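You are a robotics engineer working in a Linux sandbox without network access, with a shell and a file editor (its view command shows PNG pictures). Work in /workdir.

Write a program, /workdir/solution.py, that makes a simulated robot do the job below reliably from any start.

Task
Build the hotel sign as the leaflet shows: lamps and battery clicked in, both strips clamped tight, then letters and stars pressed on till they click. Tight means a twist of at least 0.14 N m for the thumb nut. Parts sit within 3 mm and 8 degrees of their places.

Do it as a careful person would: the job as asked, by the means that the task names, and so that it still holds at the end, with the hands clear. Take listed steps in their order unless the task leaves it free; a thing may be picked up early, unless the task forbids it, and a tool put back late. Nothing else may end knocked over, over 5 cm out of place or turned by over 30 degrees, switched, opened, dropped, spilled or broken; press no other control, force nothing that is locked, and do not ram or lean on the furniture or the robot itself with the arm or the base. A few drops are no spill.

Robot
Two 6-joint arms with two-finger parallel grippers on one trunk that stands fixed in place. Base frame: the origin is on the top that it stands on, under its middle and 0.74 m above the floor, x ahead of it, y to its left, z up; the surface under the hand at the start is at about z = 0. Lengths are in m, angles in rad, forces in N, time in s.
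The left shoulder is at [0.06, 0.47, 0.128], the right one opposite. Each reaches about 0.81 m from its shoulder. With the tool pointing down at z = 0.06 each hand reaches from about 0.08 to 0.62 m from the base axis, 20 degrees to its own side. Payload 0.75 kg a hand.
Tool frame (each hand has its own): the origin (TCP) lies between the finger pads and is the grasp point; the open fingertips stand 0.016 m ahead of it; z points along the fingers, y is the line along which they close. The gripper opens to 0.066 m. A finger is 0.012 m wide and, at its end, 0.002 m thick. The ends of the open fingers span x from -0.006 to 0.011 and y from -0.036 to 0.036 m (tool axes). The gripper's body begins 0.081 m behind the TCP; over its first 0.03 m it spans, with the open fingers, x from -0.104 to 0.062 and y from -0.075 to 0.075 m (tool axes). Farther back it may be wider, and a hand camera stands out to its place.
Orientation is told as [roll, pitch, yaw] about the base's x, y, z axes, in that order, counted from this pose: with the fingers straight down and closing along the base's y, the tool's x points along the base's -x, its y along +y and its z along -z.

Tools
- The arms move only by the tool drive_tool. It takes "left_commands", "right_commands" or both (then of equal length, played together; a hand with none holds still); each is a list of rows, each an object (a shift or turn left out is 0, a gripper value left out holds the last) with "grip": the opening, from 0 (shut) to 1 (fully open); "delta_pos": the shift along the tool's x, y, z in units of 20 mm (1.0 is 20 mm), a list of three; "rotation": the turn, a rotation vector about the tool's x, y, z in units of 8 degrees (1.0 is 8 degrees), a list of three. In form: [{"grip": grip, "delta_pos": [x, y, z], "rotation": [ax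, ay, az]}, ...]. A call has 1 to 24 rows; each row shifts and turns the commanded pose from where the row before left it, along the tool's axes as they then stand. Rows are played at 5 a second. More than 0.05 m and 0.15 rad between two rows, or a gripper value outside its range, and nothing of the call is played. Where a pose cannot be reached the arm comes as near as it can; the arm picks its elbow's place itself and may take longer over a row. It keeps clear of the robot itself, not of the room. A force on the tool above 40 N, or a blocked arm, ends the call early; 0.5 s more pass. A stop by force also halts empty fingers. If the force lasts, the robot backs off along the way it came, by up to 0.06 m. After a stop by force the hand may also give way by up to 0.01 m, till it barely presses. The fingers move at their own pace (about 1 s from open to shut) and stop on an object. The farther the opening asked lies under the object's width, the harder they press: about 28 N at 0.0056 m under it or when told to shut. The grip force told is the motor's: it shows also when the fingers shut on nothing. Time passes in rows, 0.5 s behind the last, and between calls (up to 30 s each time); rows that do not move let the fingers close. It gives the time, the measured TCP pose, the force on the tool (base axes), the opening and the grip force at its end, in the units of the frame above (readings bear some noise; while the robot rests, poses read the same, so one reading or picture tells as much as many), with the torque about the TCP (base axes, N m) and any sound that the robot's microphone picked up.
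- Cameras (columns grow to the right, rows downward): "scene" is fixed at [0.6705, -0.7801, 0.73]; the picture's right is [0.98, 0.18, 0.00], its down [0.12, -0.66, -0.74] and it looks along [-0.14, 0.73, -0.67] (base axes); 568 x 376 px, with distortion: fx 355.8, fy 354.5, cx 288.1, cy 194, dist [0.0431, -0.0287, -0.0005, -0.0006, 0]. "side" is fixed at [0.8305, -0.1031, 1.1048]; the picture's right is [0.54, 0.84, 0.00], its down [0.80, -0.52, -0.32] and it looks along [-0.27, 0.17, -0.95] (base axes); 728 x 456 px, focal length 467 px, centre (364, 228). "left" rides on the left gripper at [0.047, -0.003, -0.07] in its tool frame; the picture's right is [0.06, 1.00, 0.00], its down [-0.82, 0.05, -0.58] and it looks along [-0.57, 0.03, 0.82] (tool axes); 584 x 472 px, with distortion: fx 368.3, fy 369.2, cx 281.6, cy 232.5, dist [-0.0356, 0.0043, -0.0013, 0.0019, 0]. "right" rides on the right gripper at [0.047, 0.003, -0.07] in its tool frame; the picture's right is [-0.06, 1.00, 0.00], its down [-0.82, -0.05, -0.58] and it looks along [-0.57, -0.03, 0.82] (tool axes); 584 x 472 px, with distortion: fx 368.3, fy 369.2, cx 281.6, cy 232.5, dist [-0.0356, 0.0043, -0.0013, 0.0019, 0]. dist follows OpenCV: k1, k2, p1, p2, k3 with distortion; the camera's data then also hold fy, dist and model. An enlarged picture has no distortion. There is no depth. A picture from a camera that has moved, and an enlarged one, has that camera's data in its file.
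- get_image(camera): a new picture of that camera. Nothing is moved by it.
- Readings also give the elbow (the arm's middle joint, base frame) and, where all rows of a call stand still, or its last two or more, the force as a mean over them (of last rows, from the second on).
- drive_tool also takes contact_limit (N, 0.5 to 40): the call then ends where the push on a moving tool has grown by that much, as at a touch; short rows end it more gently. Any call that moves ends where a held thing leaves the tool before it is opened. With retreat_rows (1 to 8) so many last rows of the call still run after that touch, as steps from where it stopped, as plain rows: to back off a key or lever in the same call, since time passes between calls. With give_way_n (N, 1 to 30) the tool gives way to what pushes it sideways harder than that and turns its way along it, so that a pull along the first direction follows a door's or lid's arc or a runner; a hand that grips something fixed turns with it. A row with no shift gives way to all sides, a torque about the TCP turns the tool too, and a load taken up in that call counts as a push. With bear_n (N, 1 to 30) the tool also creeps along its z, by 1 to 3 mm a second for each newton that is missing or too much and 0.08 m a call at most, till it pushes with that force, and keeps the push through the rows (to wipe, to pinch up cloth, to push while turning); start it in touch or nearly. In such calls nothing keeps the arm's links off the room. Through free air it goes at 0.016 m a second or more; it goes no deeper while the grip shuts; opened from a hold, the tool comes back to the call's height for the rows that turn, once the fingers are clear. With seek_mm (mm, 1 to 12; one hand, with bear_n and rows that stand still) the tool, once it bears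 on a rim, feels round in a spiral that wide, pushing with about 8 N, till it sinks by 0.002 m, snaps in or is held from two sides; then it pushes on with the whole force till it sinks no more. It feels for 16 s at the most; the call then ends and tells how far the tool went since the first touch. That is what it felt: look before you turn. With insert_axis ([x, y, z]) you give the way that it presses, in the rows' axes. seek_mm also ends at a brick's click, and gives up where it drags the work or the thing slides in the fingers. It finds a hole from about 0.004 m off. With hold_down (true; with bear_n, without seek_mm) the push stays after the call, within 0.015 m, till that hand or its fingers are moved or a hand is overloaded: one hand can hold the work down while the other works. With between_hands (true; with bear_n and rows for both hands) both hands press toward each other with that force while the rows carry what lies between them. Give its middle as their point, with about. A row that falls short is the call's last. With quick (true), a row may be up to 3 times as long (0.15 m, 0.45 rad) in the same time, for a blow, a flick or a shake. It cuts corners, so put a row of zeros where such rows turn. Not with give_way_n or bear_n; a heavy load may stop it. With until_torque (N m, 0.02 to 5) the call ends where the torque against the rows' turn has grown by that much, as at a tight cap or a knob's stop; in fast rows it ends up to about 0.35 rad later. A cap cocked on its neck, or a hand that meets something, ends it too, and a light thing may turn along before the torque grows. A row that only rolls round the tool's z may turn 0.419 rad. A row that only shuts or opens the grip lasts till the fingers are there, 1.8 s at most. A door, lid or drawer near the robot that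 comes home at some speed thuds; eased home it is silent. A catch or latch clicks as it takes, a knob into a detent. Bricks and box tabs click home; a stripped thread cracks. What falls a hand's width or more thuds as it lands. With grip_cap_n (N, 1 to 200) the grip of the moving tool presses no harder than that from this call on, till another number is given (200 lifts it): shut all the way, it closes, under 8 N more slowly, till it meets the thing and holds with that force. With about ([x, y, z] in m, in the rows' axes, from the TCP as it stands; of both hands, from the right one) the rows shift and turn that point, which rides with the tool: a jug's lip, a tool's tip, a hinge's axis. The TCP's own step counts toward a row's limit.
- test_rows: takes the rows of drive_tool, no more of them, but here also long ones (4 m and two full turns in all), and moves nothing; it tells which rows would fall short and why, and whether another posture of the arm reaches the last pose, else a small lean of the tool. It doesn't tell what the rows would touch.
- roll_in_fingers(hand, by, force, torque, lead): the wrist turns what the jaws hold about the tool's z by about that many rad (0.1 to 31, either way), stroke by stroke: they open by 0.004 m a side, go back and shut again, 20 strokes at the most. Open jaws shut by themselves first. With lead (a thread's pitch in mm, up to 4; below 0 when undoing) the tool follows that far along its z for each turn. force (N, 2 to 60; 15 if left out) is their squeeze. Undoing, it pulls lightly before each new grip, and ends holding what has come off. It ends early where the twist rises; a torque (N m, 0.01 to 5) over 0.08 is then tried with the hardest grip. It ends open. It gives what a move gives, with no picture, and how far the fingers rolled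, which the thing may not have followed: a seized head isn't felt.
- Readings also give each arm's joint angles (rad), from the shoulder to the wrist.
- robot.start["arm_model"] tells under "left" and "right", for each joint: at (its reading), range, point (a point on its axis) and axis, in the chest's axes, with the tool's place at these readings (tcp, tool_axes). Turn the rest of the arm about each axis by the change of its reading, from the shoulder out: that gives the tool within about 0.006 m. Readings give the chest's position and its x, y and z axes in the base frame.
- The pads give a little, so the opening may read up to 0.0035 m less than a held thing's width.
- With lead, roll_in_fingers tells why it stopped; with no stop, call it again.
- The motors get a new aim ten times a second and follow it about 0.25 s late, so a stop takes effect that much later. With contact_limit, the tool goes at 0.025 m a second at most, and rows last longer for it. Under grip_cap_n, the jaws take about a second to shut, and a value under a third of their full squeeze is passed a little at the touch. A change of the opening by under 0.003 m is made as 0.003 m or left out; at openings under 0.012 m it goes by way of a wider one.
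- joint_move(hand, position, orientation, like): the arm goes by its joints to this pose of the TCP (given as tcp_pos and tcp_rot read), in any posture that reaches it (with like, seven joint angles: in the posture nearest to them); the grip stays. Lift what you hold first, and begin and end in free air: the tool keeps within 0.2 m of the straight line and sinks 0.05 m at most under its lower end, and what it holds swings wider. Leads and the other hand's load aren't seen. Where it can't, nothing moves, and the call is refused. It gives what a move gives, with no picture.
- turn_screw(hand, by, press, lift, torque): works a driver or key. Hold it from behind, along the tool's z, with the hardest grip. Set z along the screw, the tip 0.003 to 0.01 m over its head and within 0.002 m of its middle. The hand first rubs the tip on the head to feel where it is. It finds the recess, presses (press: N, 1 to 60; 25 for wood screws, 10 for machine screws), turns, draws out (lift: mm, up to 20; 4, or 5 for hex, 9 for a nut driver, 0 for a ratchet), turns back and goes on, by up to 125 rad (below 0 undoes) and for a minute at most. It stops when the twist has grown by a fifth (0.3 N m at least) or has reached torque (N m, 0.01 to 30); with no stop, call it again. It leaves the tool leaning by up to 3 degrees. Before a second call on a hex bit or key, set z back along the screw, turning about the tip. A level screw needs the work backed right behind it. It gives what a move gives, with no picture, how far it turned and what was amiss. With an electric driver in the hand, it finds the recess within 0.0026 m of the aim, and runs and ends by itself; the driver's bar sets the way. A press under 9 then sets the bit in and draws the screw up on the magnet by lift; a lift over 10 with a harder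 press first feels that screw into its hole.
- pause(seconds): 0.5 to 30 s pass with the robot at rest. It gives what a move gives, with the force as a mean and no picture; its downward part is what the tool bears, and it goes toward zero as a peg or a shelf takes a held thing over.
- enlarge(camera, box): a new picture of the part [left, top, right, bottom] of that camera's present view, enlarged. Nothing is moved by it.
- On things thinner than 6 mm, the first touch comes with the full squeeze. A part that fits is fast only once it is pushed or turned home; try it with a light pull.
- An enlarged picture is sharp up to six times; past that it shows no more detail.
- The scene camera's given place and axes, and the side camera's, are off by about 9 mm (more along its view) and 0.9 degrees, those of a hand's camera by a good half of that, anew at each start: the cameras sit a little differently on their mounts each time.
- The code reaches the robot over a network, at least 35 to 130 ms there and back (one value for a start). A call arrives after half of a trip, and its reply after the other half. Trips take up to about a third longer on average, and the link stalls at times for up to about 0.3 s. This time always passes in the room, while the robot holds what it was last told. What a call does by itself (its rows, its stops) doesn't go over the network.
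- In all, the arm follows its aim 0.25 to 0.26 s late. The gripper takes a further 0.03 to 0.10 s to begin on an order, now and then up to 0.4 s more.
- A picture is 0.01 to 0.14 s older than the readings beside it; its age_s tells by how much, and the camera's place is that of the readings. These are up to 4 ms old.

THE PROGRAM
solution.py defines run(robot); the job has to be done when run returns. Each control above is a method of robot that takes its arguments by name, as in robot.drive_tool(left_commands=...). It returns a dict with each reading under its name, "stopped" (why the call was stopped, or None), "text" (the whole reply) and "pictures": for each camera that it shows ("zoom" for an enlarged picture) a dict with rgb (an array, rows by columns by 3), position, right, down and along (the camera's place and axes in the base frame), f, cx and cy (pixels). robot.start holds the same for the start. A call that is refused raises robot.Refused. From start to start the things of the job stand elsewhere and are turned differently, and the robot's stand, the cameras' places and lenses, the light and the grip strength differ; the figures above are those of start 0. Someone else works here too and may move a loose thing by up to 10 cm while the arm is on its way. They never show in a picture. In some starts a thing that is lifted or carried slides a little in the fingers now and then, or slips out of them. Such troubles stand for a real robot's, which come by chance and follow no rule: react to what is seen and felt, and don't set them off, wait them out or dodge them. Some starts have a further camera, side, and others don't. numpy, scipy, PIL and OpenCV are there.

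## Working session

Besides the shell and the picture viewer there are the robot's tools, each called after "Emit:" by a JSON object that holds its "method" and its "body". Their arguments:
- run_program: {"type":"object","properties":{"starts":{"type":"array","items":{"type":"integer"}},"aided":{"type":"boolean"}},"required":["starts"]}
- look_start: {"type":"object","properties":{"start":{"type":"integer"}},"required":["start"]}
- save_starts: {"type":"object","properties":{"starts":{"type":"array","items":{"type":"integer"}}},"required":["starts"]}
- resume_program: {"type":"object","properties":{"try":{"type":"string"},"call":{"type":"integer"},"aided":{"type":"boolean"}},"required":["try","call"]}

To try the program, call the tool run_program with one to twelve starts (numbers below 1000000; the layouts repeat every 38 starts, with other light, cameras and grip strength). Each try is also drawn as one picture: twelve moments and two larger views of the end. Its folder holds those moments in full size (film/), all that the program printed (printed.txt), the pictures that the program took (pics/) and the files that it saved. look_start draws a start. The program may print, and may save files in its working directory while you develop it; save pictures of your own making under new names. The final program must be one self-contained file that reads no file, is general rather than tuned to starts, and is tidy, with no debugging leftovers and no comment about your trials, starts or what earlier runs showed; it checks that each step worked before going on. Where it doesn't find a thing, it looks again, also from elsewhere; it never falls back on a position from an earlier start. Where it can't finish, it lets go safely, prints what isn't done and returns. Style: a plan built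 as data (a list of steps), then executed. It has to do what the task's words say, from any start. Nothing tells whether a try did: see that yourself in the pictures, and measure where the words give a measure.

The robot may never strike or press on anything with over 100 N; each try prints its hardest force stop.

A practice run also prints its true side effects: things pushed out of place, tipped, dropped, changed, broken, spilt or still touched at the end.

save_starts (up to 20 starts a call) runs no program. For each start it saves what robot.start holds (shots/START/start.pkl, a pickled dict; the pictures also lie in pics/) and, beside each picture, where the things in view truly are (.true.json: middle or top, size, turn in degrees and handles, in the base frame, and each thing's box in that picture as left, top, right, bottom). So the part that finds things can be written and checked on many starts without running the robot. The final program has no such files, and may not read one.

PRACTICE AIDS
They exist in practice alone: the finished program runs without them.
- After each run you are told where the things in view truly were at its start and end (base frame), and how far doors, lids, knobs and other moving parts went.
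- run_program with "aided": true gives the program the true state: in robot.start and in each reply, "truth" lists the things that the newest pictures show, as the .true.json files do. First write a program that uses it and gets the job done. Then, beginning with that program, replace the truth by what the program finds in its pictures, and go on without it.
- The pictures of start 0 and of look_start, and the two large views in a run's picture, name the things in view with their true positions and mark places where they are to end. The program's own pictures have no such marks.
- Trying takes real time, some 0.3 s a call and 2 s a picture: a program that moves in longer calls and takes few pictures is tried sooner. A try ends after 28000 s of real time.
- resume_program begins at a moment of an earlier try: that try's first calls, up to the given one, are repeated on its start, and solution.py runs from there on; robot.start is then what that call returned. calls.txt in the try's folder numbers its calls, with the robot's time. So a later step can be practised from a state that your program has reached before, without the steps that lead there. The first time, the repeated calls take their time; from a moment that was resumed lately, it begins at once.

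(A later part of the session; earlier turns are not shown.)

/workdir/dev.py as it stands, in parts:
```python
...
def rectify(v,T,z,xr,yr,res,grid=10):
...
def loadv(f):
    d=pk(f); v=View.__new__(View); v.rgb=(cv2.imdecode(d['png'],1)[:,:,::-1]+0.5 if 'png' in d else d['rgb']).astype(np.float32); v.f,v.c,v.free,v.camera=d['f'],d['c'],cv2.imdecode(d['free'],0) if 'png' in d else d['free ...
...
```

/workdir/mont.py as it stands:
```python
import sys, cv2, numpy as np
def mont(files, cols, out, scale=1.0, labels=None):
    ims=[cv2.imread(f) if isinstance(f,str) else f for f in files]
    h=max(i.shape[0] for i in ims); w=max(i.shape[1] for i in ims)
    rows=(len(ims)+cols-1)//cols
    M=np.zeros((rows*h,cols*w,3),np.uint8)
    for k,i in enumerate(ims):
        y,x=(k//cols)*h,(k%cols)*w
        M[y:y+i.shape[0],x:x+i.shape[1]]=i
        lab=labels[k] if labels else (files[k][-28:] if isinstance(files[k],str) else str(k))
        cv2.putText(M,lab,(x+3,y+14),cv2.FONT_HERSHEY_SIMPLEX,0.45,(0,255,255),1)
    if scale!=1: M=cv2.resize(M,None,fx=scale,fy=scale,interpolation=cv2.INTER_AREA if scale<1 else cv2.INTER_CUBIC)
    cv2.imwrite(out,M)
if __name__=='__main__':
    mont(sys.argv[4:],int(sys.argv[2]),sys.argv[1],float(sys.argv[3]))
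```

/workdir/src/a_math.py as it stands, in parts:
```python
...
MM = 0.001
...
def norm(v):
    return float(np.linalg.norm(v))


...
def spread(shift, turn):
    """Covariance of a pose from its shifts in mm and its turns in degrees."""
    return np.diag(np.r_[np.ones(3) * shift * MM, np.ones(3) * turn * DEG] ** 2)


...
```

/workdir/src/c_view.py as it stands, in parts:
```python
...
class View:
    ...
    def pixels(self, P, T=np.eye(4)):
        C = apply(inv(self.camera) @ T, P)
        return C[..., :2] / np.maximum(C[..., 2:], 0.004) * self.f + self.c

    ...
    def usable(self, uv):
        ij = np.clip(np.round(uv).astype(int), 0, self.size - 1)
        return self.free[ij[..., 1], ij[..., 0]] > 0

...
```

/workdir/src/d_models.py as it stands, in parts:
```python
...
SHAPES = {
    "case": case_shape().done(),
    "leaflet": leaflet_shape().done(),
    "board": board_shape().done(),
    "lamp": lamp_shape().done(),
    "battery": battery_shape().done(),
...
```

```bash
cd /workdir && python3 mont.py tmp/m.jpg 3 0.85 runs/019_start3/v053*.jpg runs/019_start3/v054*.jpg runs/019_start3/v057*.jpg runs/019_start3/v058*.jpg runs/019_start3/v060*.jpg runs/019_start3/v061*.jpg; grep -n "STEP\|!!!" runs/019_start27/log.txt; awk '/STEP 3/,0' runs/019_start27/log.txt | cut -c1-230 | head -70
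```

```text
1:STEP 0 look round call 0 t 0.0 cpu 1 MB 114
39:STEP 1 set the case within reach call 38 t 47.2 cpu 19 MB 196
53:STEP 2 click in a lamp call 51 t 67.6 cpu 23 MB 207
82:STEP 3 click in a lamp call 76 t 93.7 cpu 25 MB 207
162:!!! TROUBLE in enter the lamp has slid in the fingers v057
179:!!! TROUBLE in see_thing the lamp isn't where it was v061
186:!!! TROUBLE in pick no way is seen to bring the lamp to its place v064
STEP 3 click in a lamp call 76 t 93.7 cpu 25 MB 207
  route lamp [533 210   3  76  10] ('left', 'lean', -6, 'open', 33, 'tip', [0, 0, 5], 'elbow 0.68')
     l jump #77 t 95.6 tip [538.2 207.1  89.2] dq [  139   126  -349  -235   619 -1150] lag [  2  -7 -16  -6   9  -8] F [-12.6   7.7  -2.4] Mz -0.03 w 25.1 0.1  
     l grip #78 t 97.6 tip [537.8 207.4  87.4] dq [ 0  0  6  0 -3  0] lag [  2  -7 -22  -6  12  -8] F [-5.3  3.  -2.1] Mz -0.01 w 66.0 0.0  
  thing 0.97 [535.3 213.2   7.4  75.2  12.3] change [ 4.5 -1.2  3.6 -3.9 -4.2 -0.6] v030
     l glide #80 t 99.0 tip [534.5 211.9  36.7] dq [ -28  -58  279   82 -248  -16] lag [ -1 -48  -4   1   1  -3] F [15.4 -8.7  0.7] Mz -0.04 w 66.0 0.1  
  thing 0.96 [535.2 212.3   7.3  75.2  12.4] change [-0.9 -0.   0.1  0.7 -0.  -0.1] v031
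     l grip #82 t 100.4 tip [534.2 212.3  36.9] dq [ 0 -7 12  1 -9 -2] lag [ -1 -41 -16   0  10  -1] F [15.1 -8.3  0. ] Mz 0.01 w 32.9 0.1  
     l glide #83 t 101.4 tip [533.  211.2   8.6] dq [  0  44  14  -7 -37  -3] lag [ 0 -7 -4  0 -4 -2] F [-5.   2.1  1.2] Mz -0.03 w 32.9 0.1  
     l inch #84 t 102.4 tip [535.7 211.4  13.6] dq [  0   0 -17   7  11   0] lag [  0 -26  -7  -1  -4  -3] F [-1.1  1.6 -2.1] Mz 0.0 w 32.9 0.1  
     l grip #85 t 103.6 tip [536.2 212.1  13.6] dq [0 0 0 4 0 0] lag [  0 -26  -7  -5  -4  -3] F [ 2.2 -1.3 -0.1] Mz -0.02 w 17.0 32.0  
     l glide #86 t 105.0 tip [537.  210.5  72.3] dq [  -1  -19 -161   -2  183   12] lag [ -4  -4 -21   0  11  -1] F [-13.8   8.7  -2.4] Mz 0.02 w 17.0 31.2  
  load 0.70 K [ 3.3 -0.  22.2] v032
  onward 0.1 ([513, 141, 6, 178, 0], 'SEAT', 'lean', -7, 'elbow 0.88') tip [ 1.5 -0.   6.6] firm [0.]
     l jump #88 t 107.4 tip [504.7 142.4  75.5] dq [ -129  -119   206    11  -244 -1927] lag [ -4 -50  -1   7  -3  -8] F [ 7.  -5.9 -1.7] Mz -0.04 w 17.0 31.8  
  sight 0.64 rel [ 5.4 -0.8 62.2 -0.4 -1.1 -0.3] K [ 3.4 -0.  22.1] case 0.82 [511.4 105.9   0.  178.2   0.1] v033
     l glide #90 t 108.9 tip [509.6 140.9  39.8] dq [  1  33  59   7 -98 -12] lag [  3 -13  13   3 -20  -4] F [ 1.5 -1.3  3.4] Mz 0.02 w 17.0 31.5  
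  sight 0.74 rel [ 1.5 -0.5 26.3 -0.1 -1.  -0.2] K [ 3.3 -0.  22.1] case 0.69 [511.6 105.7  -0.  178.5   0.3] v034
     l glide #92 t 110.0 tip [511.  140.9  27.9] dq [ -1   4  32   7 -49  -7] lag [ -4  -9   7   6 -10  -9] F [ 2.1 -0.6  3.6] Mz -0.01 w 17.0 32.3  
  sight 0.78 rel [ 0.8  0.3 14.7  0.1 -0.4 -0.3] K [ 3.3  0.  22.2] case 0.65 [512.2 106.2  -0.  178.6   0.3] v035
     l inch #94 t 111.3 tip [511.2 142.9  22.5] dq [  0   2  14  10 -16 -10] lag [  0 -30   4   0 -10  -4] F [ 1.7 -0.6 -1.3] Mz 0.03 w 17.0 32.1  
  sight 0.82 rel [ 0.1 -1.5 11.4 -0.1  0.2  0.4] K [ 3.3 -0.  22.1] case 0.58 [512.1 106.1  -0.4 178.4   0.2] v036
     l inch #96 t 112.5 tip [510.7 140.6  22.2] dq [  0   0   5 -10 -10   8] lag [  0 -28  -2   2  -4   0] F [-1.4  0.2 -1. ] Mz -0.01 w 17.0 32.3  
  sight 0.83 rel [ 0.6  0.5  9.2  0.4 -0.  -0.3] K [ 3.3  0.  22.2] case 0.63 [512.  106.1   0.  178.7   0.1] v037
     l inch #98 t 113.8 tip [510.  142.9  22. ] dq [ 0  0  0  7  9 -5] lag [  0 -28 -10   1   4  -5] F [-2.7  2.3 -1.4] Mz -0.01 w 17.0 32.3  
  sight 0.82 rel [ 1.3 -1.7  9.1 -0.1 -0.3 -0. ] K [ 3.3  0.  22.3] case 0.64 [512.1 106.2  -0.  178.8   0.1] v038
     l inch #100 t 115.1 tip [511.2 141.9  25.3] dq [ 0 -2 -7  0  3 -5] lag [  0 -26 -11  -5   2   1] F [-5.7  5.1 -2.7] Mz -0.06 w 17.0 31.4  
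  sight 0.81 rel [ 2.7 -0.8 12.1 -0.5  0.5  0.3] K [ 3.3  0.  22.3] case 0.65 [514.6 106.1   0.2 178.7   0.5] v039
     l inch #102 t 116.4 tip [513.6 140.9  25.2] dq [  0   0   0   3 -12   3] lag [  0 -28   1   0  -7   5] F [ 4.5 -4.   1.5] Mz 0.02 w 17.0 32.1  
  sight 0.80 rel [-2.5  0.2 11.9  0.3  0.6 -0.1] K [ 3.3  0.  22.2] case 0.63 [511.9 106.2   0.1 178.8   0.2] v040
     l inch #104 t 117.7 tip [512.3 141.1  20.1] dq [  1  -5  26  -5 -28   9] lag [ -1 -23   2  -4  -6  -4] F [ 6.9 -5.2  5. ] Mz -0.03 w 17.0 32.0  
  sight 0.84 rel [-1.8 -0.   8.1  0.9  0.2 -0.5] K [ 3.4  0.  22.3] case 0.63 [511.6 105.9  -0.2 178.8   0.2] v041
     l bear #106 t 119.6 tip [512.3 140.1  21.4] dq [ 0 -2  2 -4 -3  0] lag [ 0  6  4 -3  6  0] F [ 8.1 -5.3 12.4] Mz 0.0 w 17.0 31.8  
     l bear #107 t 121.0 tip [512.8 141.1  20.8] dq [ 2  0  2  0 -2  0] lag [ 0 19  6 -6 -6 -1] F [ 0.8 -0.7 16.7] Mz 0.01 w 17.0 31.9  
     l bear #108 t 122.5 tip [512.7 140.3  21.1] dq [ 0 -2  3 -3 -5  0] lag [ 1 40 11 -7 -2 -1] F [ 2.3 -1.6 26.3] Mz -0.06 w 17.0 32.4  
     l bear #109 t 123.9 tip [513.9 140.7  19.2] dq [  2   0   7   0 -13  -2] lag [ -1  51  10 -11   4   0] F [ 4.  -2.7 31.6] Mz 0.03 w 17.3 31.5  
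     l bear #110 t 125.3 tip [513.4 140.6  18.5] dq [ 1  0  2 -5 -1  2] lag [  1  63  17  -7 -12  -4] F [-3.9  2.6 33.6] Mz -0.02 w 17.3 31.7  
     l bear #111 t 126.9 tip [513.9 140.1  16.7] dq [  0   0   7   0 -13  -2] lag [  1  86  21 -16   8   0] F [ 1.5 -0.4 38.2] Mz -0.04 w 17.3 32.4  
     l bear #112 t 129.5 tip [513.3 140.1  16.6] dq [ 0  0  0 -2  2  2] lag [  0 -18  -1   0  -1  -2] F [ 3.1 -2.4  3.5] Mz 0.0 w 17.3 31.7  
  sight 0.84 rel [-1.8  0.1  7.8  1.8 -1.  -0.3] K [ 3.3  0.  17.1] case 0.63 [511.5 105.3   0.2 178.8   0.2] v042
     l inch #114 t 130.8 tip [508.5 144.   17.1] dq [ 2  0 -7 -5 37  0] lag [ -2 -28 -12  -4   0   2] F [-5.   3.  -2.5] Mz -0.04 w 17.3 31.6  
  sight 0.82 rel [ 5.7 -2.7 10.1  0.4 -1.7 -0. ] K [ 3.2  0.1 17.3] case 0.67 [514.5 106.   -0.1 178.7   0.5] v043
     l inch #116 t 132.1 tip [513.1 140.7  18.2] dq [  0   0   0   1 -25   0] lag [  0 -28 -16   4  -4  -7] F [-1.8  1.  -0.7] Mz 0.03 w 17.3 32.4  
  sight 0.83 rel [ 0.9  0.3 11.1  1.2 -0.6 -0.1] K [ 3.2  0.  17.1] case 0.65 [514.4 106.   -0.1 178.6   0.4] v044
     l inch #118 t 133.4 tip [514.7 139.9  19.3] dq [ 0  0 -2  0 -5 -5] lag [  0 -28 -16   8   2  -5] F [ 1.1 -0.8 -0.8] Mz 0.0 w 17.3 32.2  
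  sight 0.82 rel [-2.9  0.8 11.   1.9 -0.8  0. ] K [ 3.3  0.  17.1] case 0.63 [511.9 105.8   0.1 178.7   0.1] v045
     l inch #120 t 134.7 tip [512.1 142.   21. ] dq [ 0 -2 -5  0 23  0] lag [  0 -26 -16  -1   4   3] F [-5.7  4.3 -3.3] Mz 0.04 w 17.3 31.4  
  sight 0.80 rel [ 2.3 -1.1 12.9  0.9 -1.1  0.3] K [ 3.3  0.  17.1] case 0.65 [514.2 105.9   0.1 178.5   0.4] v046
     l inch #122 t 136.0 tip [514.  140.7  18.9] dq [  0   0   7   0 -21   5] lag [  0 -28  -8   4   1   1] F [ 7.2 -6.6  0.7] Mz 0.02 w 17.3 31.9  
  sight 0.83 rel [ 0.5  0.3 11.3  1.3 -0.6 -0.1] K [ 3.3  0.  17. ] case 0.65 [514.5 106.    0.  178.5   0.3] v047
     l inch #124 t 137.3 tip [515.5 141.2  15.7] dq [  0   0  12   6 -21   0] lag [  0 -28   7   1 -17  -7] F [ 7.3 -5.7  5.9] Mz -0.01 w 17.0 31.8  
  sight 0.81 rel [-0.8  0.4  8.8  1.4 -0.1 -0.3] K [ 3.4  0.  17. ] case 0.65 [514.8 106.5  -0.1 178.4   0.2] v048
     l bear #126 t 139.2 tip [515.9 140.9  15.9] dq [ 0 -3  7  0 -9  0] lag [ 0  7 -1 -6 13  0] F [10.6 -7.2 13.6] Mz -0.02 w 17.0 31.7  
     l bear #127 t 140.6 tip [515.8 140.5  15.9] dq [ 0  0  0 -2 -1  0] lag [  1  16   6  -3 -10  -2] F [ 0.7 -0.8 14.9] Mz -0.04 w 17.3 31.8  
     l bear #128 t 142.1 tip [516.4 141.   16.2] dq [ 2 -2  3 -2 -4  0] lag [-2 40 10 -7 -5 -2] F [-2.1  2.  27. ] Mz -0.04 w 17.0 31.7  
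     l bear #129 t 143.7 tip [516.3 141.2  15.6] dq [ 2  0  2 -5 -2  2] lag [ 0 52 16 -5 -2 -3] F [-1.3  0.3 30.7] Mz -0.04 w 17.3 32.2  
     l bear #130 t 145.3 tip [516.2 140.7  14.2] dq [ 0  0  5 -2 -8  0] lag [  0  67  18 -11   8  -1] F [ 5.6 -3.5 35.8] Mz -0.04 w 17.3 32.0  
     l bear #131 t 146.9 tip [516.  140.3  13.1] dq [ 1  0  4 -5 -6  0] lag [ 1 84 23 -8  0 -2] F [-3.8  2.7 37.3] Mz -0.06 w 17.3 31.9  
     l bear #132 t 149.5 tip [516.  140.3  13.1] dq [0 0 0 0 0 0] lag [  0 -18  -1  -1   1   0] F [ 4.5 -3.2  4.3] Mz 0.0 w 17.3 32.2  
  sight 0.72 rel [-1.9  0.4  7.7  2.5  0.4 -0. ] K [ 2.4  0.1 15.3] case 0.63 [514.7 106.   -0.1 178.3   0.2] v049
     l inch #134 t 150.8 tip [511.9 143.3  14.3] dq [ 0 -2 -2 -2 28  0] lag [  0 -26 -18  -7  15   3] F [ 0.6  0.3 -0.7] Mz 0.02 w 17.3 31.7  
  sight 0.79 rel [ 3.5 -2.3  8.5  1.8 -1.2  0.1] K [ 2.9  0.  14.6] case 0.64 [515.  106.1   0.1 178.2   0.1] v050
     l inch #136 t 152.1 tip [514.7 139.6  20.2] dq [  0   0 -21  -7   7   9] lag [  0 -28  -8  -1   0  -3] F [ 6.  -4.5  0.4] Mz -0.03 w 17.3 32.1  
  sight 0.83 rel [ 0.4  1.6 15.3  2.3 -1.  -0.2] K [ 3.1  0.  14.4] case 0.66 [514.9 106.4   0.  178.2   0.2] v051
     l inch #138 t 153.4 tip [513.4 142.5  16.8] dq [ 0  0 11  7 -2 -9] lag [  0 -28   2   1  -8  -4] F [ 7.2 -5.   1.8] Mz 0.03 w 17.3 32.4  
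  sight 0.80 rel [ 2.  -1.  12.5  1.8 -1.2  0.1] K [ 3.2 -0.  14.3] case 0.66 [515.  106.4  -0.1 178.2   0.1] v052
     l inch #140 t 154.7 tip [514.7 141.6  17.4] dq [ 0  0  0  0 -7  0] lag [  0 -28   5   0 -11  -3] F [ 6.4 -4.2  1.2] Mz 0.01 w 17.3 31.9  
  sight 0.78 rel [ 0.4 -0.1 12.5  2.1 -1.   0.1] K [ 3.2 -0.  14.2] case 0.66 [514.6 106.6   0.  178.2   0. ] v053
     l inch #142 t 156.0 tip [514.7 141.4  13.4] dq [  0  -7  28   0 -36  -5] lag [  0 -21   9   0 -19  -4] F [ 7.3 -4.6  9. ] Mz -0.05 w 17.3 31.8  
  sight 0.81 rel [ 0.9 -0.   8.8  2.6 -0.3  0.3] K [ 3.2 -0.  14.1] case 0.63 [515.1 106.5  -0.  178.1   0.1] v054
```

View /workdir/tmp/m.jpg

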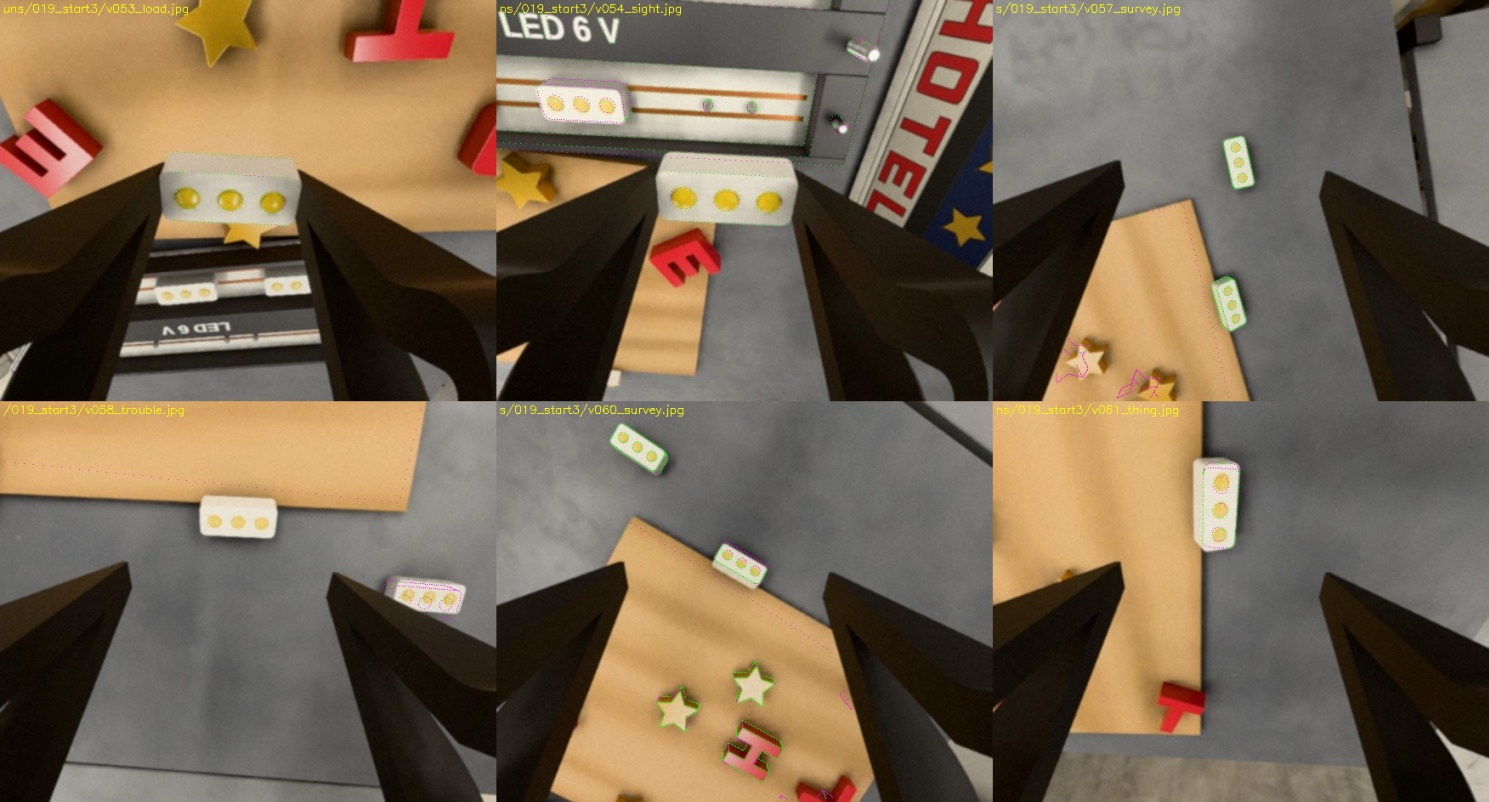

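```bash
cd /workdir && grep -v "^     " runs/019_start3/log.txt | grep -v sight | cut -c1-260 | head -60; sed -n 39,53p runs/019_start3/log.txt | cut -c1-220
```

```text
STEP 0 look round call 0 t 0.0 cpu 1 MB 114
  find {'leaflet': 1} leaflet 0.83/1.00 [282 -99  19  96  60]
  find {'case': 1} case 0.90/0.92 [ 418 -123    6 -105    3]
   case 0.90 [ 426.  -133.9    0.  -103.1    0. ] err [ 0.8  0.3  0.  -2.  -0.  -1.3] v001
   case 0.91 [ 424.9 -130.2    0.  -104.9    0. ] err [ 1.2 -0.   0.3 -3.5 -0.9  1.2] v002
   case 0.88 [ 424.6 -129.3   -0.  -105.1    0.1] err [ 1.3  0.2 -0.1 -3.4 -0.8  1.4] v003
   case 0.91 [ 424.8 -129.3   -0.  -105.1    0.2] err [ 1.4  0.2 -0.  -3.5 -0.7  1.3] v004
  find {'leaflet': 1} leaflet 0.80/0.84 [280 -85   6  96  60]
  find {'board': 2} board 0.86/0.70 [ 484 -437    1    1    1]
  find {'letter strip': 1, 'star strip': 1} letter strip 0.99/1.00 [ 482 -445   15 -179    0] | star strip 0.74/0.61 [ 546 -530    9 -179    0]
  find {'bar': 2, 'battery': 1, 'nut': 2, 'lamp': 4, 'H': 1, 'O': 1, 'T': 1, 'E': 1, 'L': 1, 'star': 3} bar 0.97/1.00 [ 412 -381   16   91    0] | battery 0.98/1.00 [ 539 -357    6   91    0] | bar 0.95/1.00 [ 413 -330   16   91    0] | nut 0.97/1.00 [ 584 -38
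  shots v005 v006 v007 v008 v009
   case 0.85 [ 426.8 -129.9    0.  -105.4    0. ] err [ 0.3 -0.   0.7 -2.  -2.2 -2.8] v010
   case 0.83 [ 427.4 -130.5    0.  -105.5    0.1] err [ 0.4  0.   0.6 -2.2 -2.3 -2.6] v011
   case 0.85 [ 427.2 -130.5   -0.  -105.5    0. ] err [ 0.4  0.   0.5 -2.1 -2.3 -2.8] v012
  find {'board': 1} board 0.90/0.87 [489 193  -2   0   0]
  find {'lamp': 4, 'H': 1, 'O': 1, 'T': 1, 'E': 1, 'L': 1, 'star': 3} lamp 0.96/1.00 [336 311   5  92  27] | T 0.96/1.00 [596 299   3  68   1] | lamp 0.92/1.00 [360 262   4  15   0] | lamp 0.92/1.00 [455 148   5 174   0] | lamp 0.91/1.00 [437 325   2   9  25] 
  shots v013 v014 v015 v016 v017
STEP 1 set the case within reach call 38 t 45.0 cpu 18 MB 205
  DRAG [ 427 -131    0 -106    0] -> [452  -6   0 179   0] ('right', [75, 0, 13], -8, np.int64(11), 11)
   case 0.90 [ 427.2 -130.8    0.  -105.4    0. ] err [ 1.1  0.4 -0.3 -3.5 -0.7  1.4] v018
   case 0.32 [ 435.3    3.2   -0.  -171.1    0.1] err [ 1.2  0.3 -0.1 -3.7 -0.7  1.5] v019
STEP 2 click in a lamp call 51 t 69.7 cpu 24 MB 205
  route lamp [336 311   5  92  27] ('left', 'lean', -5, 'open', 57, 'tip', [0, 1, 5], 'elbow 2.04')
  thing 0.99 [330.4 314.3   3.7  93.5  24.6] change [ 3.6  5.4  0.8  2.8 -1.9  1.3] v020
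  thing 0.99 [330.3 313.5   3.5  93.6  23.1] change [-0.8  0.2 -0.1  1.5  0.1  0.1] v021
  load 0.75 K [ 0.6 -0.2 19.6] v022
  onward 0.7 ([505, 50, 6, -171, 0], 'SEAT', 'lean', 22, 'elbow 0.83') tip [0.1 1.6 5.1] firm [0.2]
  KEPT lamp [-76.  -35.    6.2   0.    0. ] v033
STEP 3 click in a lamp call 86 t 106.6 cpu 27 MB 205
  route lamp [360 262   4  15   0] ('left', 'lean', 8, 'open', 33, 'tip', [0, 0, 5], 'elbow 1.71')
  thing 0.98 [360.4 270.    6.8  19.1   0.4] change [ 2.8  7.8  2.5  0.3 -0.5  4.1] v034
  route lamp [360 270   7  19   0] ('left', 'lean', 8, 'open', 33, 'tip', [0, 0, 5], 'elbow 1.73')
  thing 0.96 [360.6 269.8   6.5  19.    0.4] change [ 0.1 -0.2 -0.3  0.   0.  -0.1] v035
  thing 0.98 [359.8 268.9   6.9  19.    0.4] change [-1.1 -0.6  0.4  0.1  0.5  0. ] v036
  load 0.90 K [ 2.3  0.  19.5] v037
  onward 0.3 ([429, 37, 6, -171, 0], 'SEAT', 'lean', 8, 'elbow 0.77') tip [-1.2 -0.   4.2] firm [0.]
  KEPT lamp [  0.  -35.    6.2   0.    0. ] v048
STEP 4 click in a lamp call 123 t 140.3 cpu 29 MB 205
  route lamp [455 148   5 174   0] ('left', 'lean', 0, 'open', 33, 'tip', [0, 0, 4], 'elbow 1.11')
  thing 0.87 [459.7 164.2   1.4 178.9   8.7] change [ -2.5 -16.3  -3.6  -0.1  -9.    5.1] v049
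  route lamp [460 164   1 179   9] ('left', 'lean', 9, 'open', 57, 'tip', [0, 0, 7], 'elbow 0.93')
  thing 0.98 [462.3 164.    6.4 177.9   0.7] change [-1.9  0.1  5.3 -0.3  8.5 -0.9] v050
  route lamp [462 164   6 178   1] ('left', 'lean', 1, 'open', 57, 'tip', [0, 0, 4], 'elbow 1.08')
  thing 0.98 [462.3 163.7   5.7 177.8   0.8] change [-0.1  0.3 -0.7 -0.1  0.3 -0.1] v051
  thing 0.97 [462.6 163.5   7.  177.7   1.3] change [-0.2  0.2  1.3 -0.5 -0.1 -0.1] v052
  load 0.88 K [ 2.9  0.  16.8] v053
  onward 0.2 ([353, 26, 6, 8, 0], 'SEAT', 'lean', 0, 'elbow 0.95') tip [ 0.  -1.1  1.3] firm [0.2]
!!! TROUBLE in enter the lamp has slid in the fingers v055
  onward 1.5 ([312, 368, 0, 0, 0], 'REST', 'lean', 0, 'elbow 2.16') tip [ 0.  -0.8  1. ] firm [inf]
   case 0.83 [ 433.8    2.5   -0.  -171.5    0. ] err [ 0.  -0.1  0.7 -2.2 -2.4 -2.7] v056
  shots v057
  route lamp [432 335   4   3  26] ('left', 'lean', 18, 'open', 57, 'tip', [0, 0, 5], 'elbow 1.77')
!!! TROUBLE in see_thing the lamp isn't where it was v058
   case 0.83 [ 434.     2.9   -0.2 -171.5    0.1] err [ 0.  -0.1  0.7 -2.2 -2.4 -2.6] v059
  find {'lamp': 1, 'H': 1} H 0.84/1.00 [531 207   2  93   0] | lamp 0.64/1.00 [434 339   0   4   0]
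  shots v060
  route lamp [434 339   0   4   0] ('left', 'lean', 0, 'open', 33, 'tip', [0, 0, 4], 'elbow 1.65')
  thing 0.57 [436.6 337.1 -11.    3.2   0.3] change [  2.1  -2.3 -11.2  -0.3  -0.2  -0.4] v061
  route lamp [437 337 -11   3   0] None
STEP 1 set the case within reach call 38 t 45.0 cpu 18 MB 205
  DRAG [ 427 -131    0 -106    0] -> [452  -6   0 179   0] ('right', [75, 0, 13], -8, np.int64(11), 11)
     l jump #39 t 54.5 tip [371.4 449.  220.4] dq [  888  -232   108  -463   403 -1805] lag [  6 -29   1  -4   0  -4] F [ 8.  -0.6  3.3] Mz -0.02 w 66.0 0.0  
     r jump #40 t 55.9 tip [ 404.9 -213.    95.2] dq [ 536  364  -21  100 -456 -493] lag [  7   0 -14   2  -5   2] F [-5.8 -4.3 -0.9] Mz 0.03 w 66.0 0.0  
   case 0.90 [ 427.2 -130.8    0.  -105.4    0. ] err [ 1.1  0.4 -0.3 -3.5 -0.7  1.4] v018
     r glide #42 t 57.2 tip [ 406.9 -204.2   41.6] dq [  14   95   52    7 -138   -6] lag [ 4  1 -5  3 -2 -2] F [2.3 1.2 3.2] Mz 0.06 w 38.0 0.0  
     r glide #44 t 58.5 tip [ 406.5 -202.6   11.8] dq [  3  57  26   7 -77 -14] lag [ 1 -6  5  3 -7  0] F [1.7 1.5 3.7] Mz 0.07 w 38.0 0.1  
     r grip #45 t 59.5 tip [ 406.3 -202.8    9.9] dq [ 0  2  4  0 -7  0] lag [ 1 -8  1  3  0  0] F [2.3 1.  6.3] Mz 0.11 w 25.8 28.9  
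     r glide #46 t 64.7 tip [375.9  -6.8   7.9] dq [ 390  433 -765 -231  376 1774] lag [  1  -7 -19   0   3  24] F [ -8.5 -13.9  -1.7] Mz 0.34 w 27.9 28.6  
     r grip #47 t 65.7 tip [376.1  -3.8  10.3] dq [  1   3 -14   4   5  19] lag [  0 -10  -5  -4  -2   5] F [ -8.3 -13.1  -1.3] Mz 0.02 w 37.7 0.0  [('the right upper arm leant on something, up to 6 N', '')]
     r glide #48 t 67.1 tip [371.6  -5.3  70.7] dq [   6  -50 -111    3  171  -11] lag [  3 -51 -13   3   3  -5] F [-0.2 -0.3 -4.7] Mz 0.01 w 37.7 0.2  [('the right upper arm leant on something, up to 7 N', '')]
     r jump #49 t 68.5 tip [367.8 -41.5 123.4] dq [ -70  -72  -49  107  199 -604] lag [ -3 -47 -10   6   4  -8] F [-0.7 -1.2 -4.1] Mz -0.03 w 37.7 0.0  
     r grip #50 t 69.7 tip [367.1 -41.7 124.9] dq [ 0  0 -5  2  7 -3] lag [ -3 -47  -5   4  -3  -5] F [-1.7 -1.4 -4.4] Mz -0.05 w 65.7 0.0  
   case 0.32 [ 435.3    3.2   -0.  -171.1    0.1] err [ 1.2  0.3 -0.1 -3.7 -0.7  1.5] v019
STEP 2 click in a lamp call 51 t 69.7 cpu 24 MB 205
```

```bash
cd /workdir && ls runs/019_start3 runs/019_start3/film | head -150 | tr '\n' ' '; python3 mont.py tmp/m.jpg 3 0.85 runs/019_start27/v033*.jpg runs/019_start27/v038*.jpg runs/019_start27/v039*.jpg runs/019_start27/v040*.jpg runs/019_start27/v041*.jpg runs/019_start27/v048*.jpg
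```

```text
runs/019_start3: calls.txt film film.png log.txt pics printed.txt solution.py step01.pkl step02.pkl step03.pkl step04.pkl v001_case.jpg v001_case.pkl v002_case.jpg v002_case.pkl v003_case.jpg v003_case.pkl v004_case.jpg v004_case.pkl v005_survey.jpg v005_survey.pkl v006_survey.jpg v006_survey.pkl v007_survey.jpg v007_survey.pkl v008_survey.jpg v008_survey.pkl v009_survey.jpg v009_survey.pkl v010_case.jpg v010_case.pkl v011_case.jpg v011_case.pkl v012_case.jpg v012_case.pkl v013_survey.jpg v013_survey.pkl v014_survey.jpg v014_survey.pkl v015_survey.jpg v015_survey.pkl v016_survey.jpg v016_survey.pkl v017_survey.jpg v017_survey.pkl v018_case.jpg v018_case.pkl v019_case.jpg v019_case.pkl v020_thing.jpg v020_thing.pkl v021_thing.jpg v021_thing.pkl v022_load.jpg v022_load.pkl v023_sight.jpg v023_sight.pkl v024_sight.jpg v024_sight.pkl v025_sight.jpg v025_sight.pkl v026_sight.jpg v026_sight.pkl v027_sight.jpg v027_sight.pkl v028_sight.jpg v028_sight.pkl v029_sight.jpg v029_sight.pkl v030_sight.jpg v030_sight.pkl v031_sight.jpg v031_sight.pkl v032_sight.jpg v032_sight.pkl v033_kept.jpg v033_kept.pkl v034_thing.jpg v034_thing.pkl v035_thing.jpg v035_thing.pkl v036_thing.jpg v036_thing.pkl v037_load.jpg v037_load.pkl v038_sight.jpg v038_sight.pkl v039_sight.jpg v039_sight.pkl v040_sight.jpg v040_sight.pkl v041_sight.jpg v041_sight.pkl v042_sight.jpg v042_sight.pkl v043_sight.jpg v043_sight.pkl v044_sight.jpg v044_sight.pkl v045_sight.jpg v045_sight.pkl v046_sight.jpg v046_sight.pkl v047_sight.jpg v047_sight.pkl v048_kept.jpg v048_kept.pkl v049_thing.jpg v049_thing.pkl v050_thing.jpg v050_thing.pkl v051_thing.jpg v051_thing.pkl v052_thing.jpg v052_thing.pkl v053_load.jpg v053_load.pkl v054_sight.jpg v054_sight.pkl v055_trouble.jpg v055_trouble.pkl v056_case.jpg v056_case.pkl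 v057_survey.jpg v057_survey.pkl v058_trouble.jpg v058_trouble.pkl v059_case.jpg v059_case.pkl v060_survey.jpg v060_survey.pkl v061_thing.jpg v061_thing.pkl v062_trouble.jpg v062_trouble.pkl world.pkl  runs/019_start3/film: 00_0s.png 01_14s.png 02_37s.png 03_54s.png 04_70s.png 05_80s.png 06_96s.png 07_108s.png 08_128s.png 09_143s.png 10_169s.png 
```

View /workdir/tmp/m.jpg

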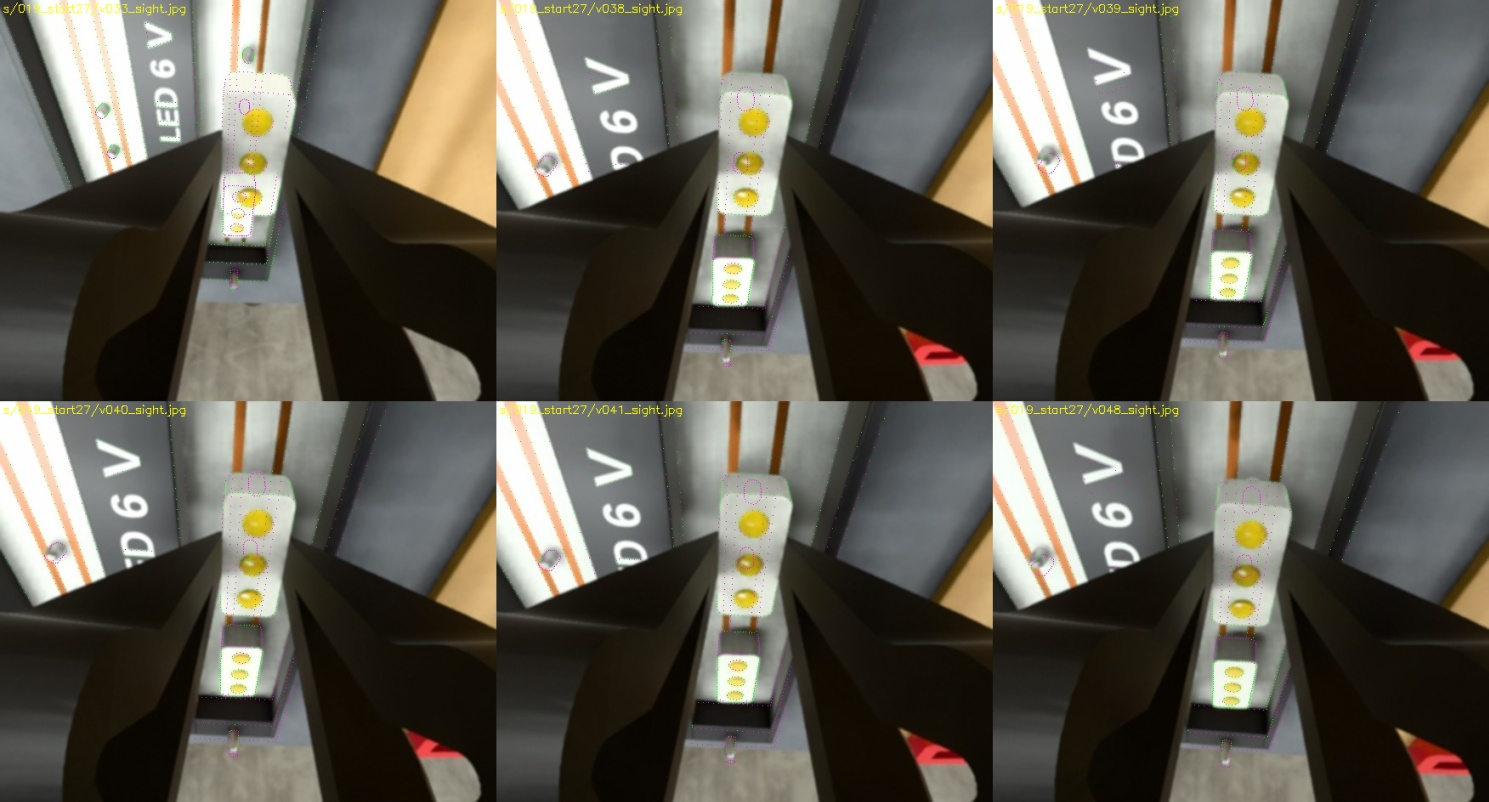

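```bash
cd /workdir && grep -l seek exp/* runs/*/solution.py 2>/dev/null | head; ls exp tmp | tr '\n' ' '; ls -la --time-style=full-iso runs/019_start37/ | awk '{print $7,$9}' | sort | sed -n '2p;$p'; tail -3 runs/019_start37/calls.txt | cut -c1-200; grep -n "STEP\|!!!\|DRAG\|leant" runs/019_start37/log.txt | cut -c1-250
```

```text
exp/e5.py
runs/011_start37/solution.py
exp: base.py dbg.py e1.py e10.py e11.py e2.py e3.py e4.py e5.py e6.py e7.py e8.py e9.py hand.py none.py  tmp: a.txt arm.py b.txt case_poses.pkl det1.py det2.py det3.py f.py k.py lay2.py leaf.py leaf2.py leaf3.py leaflets.pkl m.jpg m.png m2.png mos.py pegs.py plan.py r.py strip_poses.pkl t.py t2.py t3.py 00:00:00.000000000 calls.txt
21:19:16.635620408 .
320 362.2 s drive_tool
321 363.8 s drive_tool
322 363.9 s get_image
1:STEP 0 look round call 0 t 0.0 cpu 1 MB 113
54:STEP 1 set the case within reach call 48 t 57.2 cpu 20 MB 193
55:  DRAG [471  16   0 102   0] -> [471 141   0 177   0] ('left', [50, 0, 13], -8, np.int64(11), 11)
68:STEP 2 click in a lamp call 61 t 76.7 cpu 24 MB 195
103:STEP 3 click in a lamp call 92 t 108.5 cpu 26 MB 195
144:STEP 4 click in a lamp call 129 t 140.4 cpu 29 MB 195
183:STEP 5 click in a lamp call 164 t 171.4 cpu 32 MB 195
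222:STEP 6 set the case within reach call 198 t 202.5 cpu 34 MB 195
223:  DRAG [474 120   0 159   0] -> [474  -5   0  84   0] ('left', [50, 0, 13], -8, np.int64(12), 12)
238:  DRAG [495  17   0 114   0] -> [470  17   0 -96   0] ('left', [44, -59, 14], -15, np.int64(14), 20)
245:     l glide #222 t 241.5 tip [408.4  36.1  15.6] dq [ -333   -33    55   389   234 -2190] lag [ -2   3 -18   9   3 -61] F [-12.6  18.3  -0.7] Mz -0.96 w 16.8 32.7  [('the left upper arm leant on something, up to 15 N', '')]
246:     l grip #223 t 242.7 tip [409.3  34.9  17.3] dq [  0   0  -6   0   1 -35] lag [ -2   3 -12   9   2 -26] F [-9.6 14.2  0.8] Mz -0.44 w 17.2 9.3  [('the left upper arm leant on something, up to 13 N', '')]
247:     l glide #224 t 244.6 tip [403.7  33.8  71.5] dq [  -7  -35 -117  -10  156   33] lag [  0 -25  -4   0   0   0] F [-1.4  2.7 -0.5] Mz -0.04 w 14.5 0.0 stopped in row 3 (left hand): the held thing left the tool; the commanded pose is now the me
251:  DRAG [440 -24   0 176   0] -> [ 477    1    0 -102    0] ('right', [49, 0, 13], -15, np.int64(13), 13)
265:  DRAG [ 489  -14    0 -127    0] -> [489  -2   0 -97   0] ('right', [100, 0, 13], -8, np.int64(4), 4)
278:  DRAG [ 507  -10    0 -112    0] -> [470 -10   0 -90   0] ('right', [24, 0, 13], 22, np.int64(3), 3)
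291:STEP 7 click in the battery call 267 t 304.7 cpu 55 MB 199
327:STEP 8 lay on the letter strip call 299 t 336.9 cpu 58 MB 199
339:!!! REFUSED joint_move it found no way there; nothing moved
340:!!! REFUSED drive_tool row 1 steps farther than a row can; nothing moved
342:!!! REFUSED drive_tool row 1 steps farther than a row can; nothing moved
361:!!! REFUSED joint_move it found no way there; nothing moved
362:!!! REFUSED drive_tool row 1 steps farther than a row can; nothing moved
```

```bash
cd /workdir && cat > tmp/txt.py <<'E'
from dev import *
import glob
ims=[]
for f in sorted(glob.glob('runs/019_start*/v*_sight.pkl'))+sorted(glob.glob('runs/019_start*/v*_case.pkl')):
    v,poses=loadv(f); T=poses[-1]
    uv=v.pixels(np.array([(-30,-7,22),(30,-7,22),(-30,7,22),(30,7,22)])*MM,T)
    if v.usable(uv).all() and v.usable(v.pixels(np.array([(x,0,22) for x in range(-30,31,5)])*MM,T)).all():
        d=norm(v.camera[:3,3]-T[:3,3])
        fit=v.fit(SHAPES['case'],T,spread(1,0.5))
        ims.append((d,f,fit.support,rectify(v,fit.pose,22,(-35,35),(-10,10),0.05,0)))
ims.sort(key=lambda x:x[0])
print([(round(a,3),b[5:],round(c,2)) for a,b,c,_ in ims[:14]])
A=np.median(np.array([i[3] for i in ims[:14]]).astype(np.float32),0).astype(np.uint8)
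cv2.imwrite('tmp/txt_avg.png',A)
for im in (A,):
    for x in range(-35,36,1):
        for y in range(-10,11,1):
            cv2.circle(im,(int((x+35)/0.05),int((10-y)/0.05)),2 if x%5==0 and y%5==0 else 0,(0,0,255),-1)
cv2.imwrite('tmp/m.png',np.vstack([A,ims[0][3],ims[3][3]]))
E
python3 tmp/txt.py
```

```text
[(0.19, '019_start3/v038_sight.pkl', np.float64(0.68)), (0.198, '019_start37/v078_case.pkl', np.float64(0.62)), (0.211, '019_start37/v082_case.pkl', np.float64(0.62)), (0.211, '019_start37/v003_case.pkl', np.float64(0.82)), (0.212, '019_start3/v023_sight.pkl', np.float64(0.83)), (0.214, '019_start37/v011_case.pkl', np.float64(0.84)), (0.215, '019_start37/v023_case.pkl', np.float64(0.89)), (0.216, '019_start3/v018_case.pkl', np.float64(0.9)), (0.216, '019_start27/v011_case.pkl', np.float64(0.84)), (0.217, '019_start3/v003_case.pkl', np.float64(0.88)), (0.222, '019_start37/v080_case.pkl', np.float64(0.6)), (0.226, '019_start37/v084_case.pkl', np.float64(0.63)), (0.227, '019_start3/v011_case.pkl', np.float64(0.83)), (0.234, '019_start37/v083_case.pkl', np.float64(0.62))]
```

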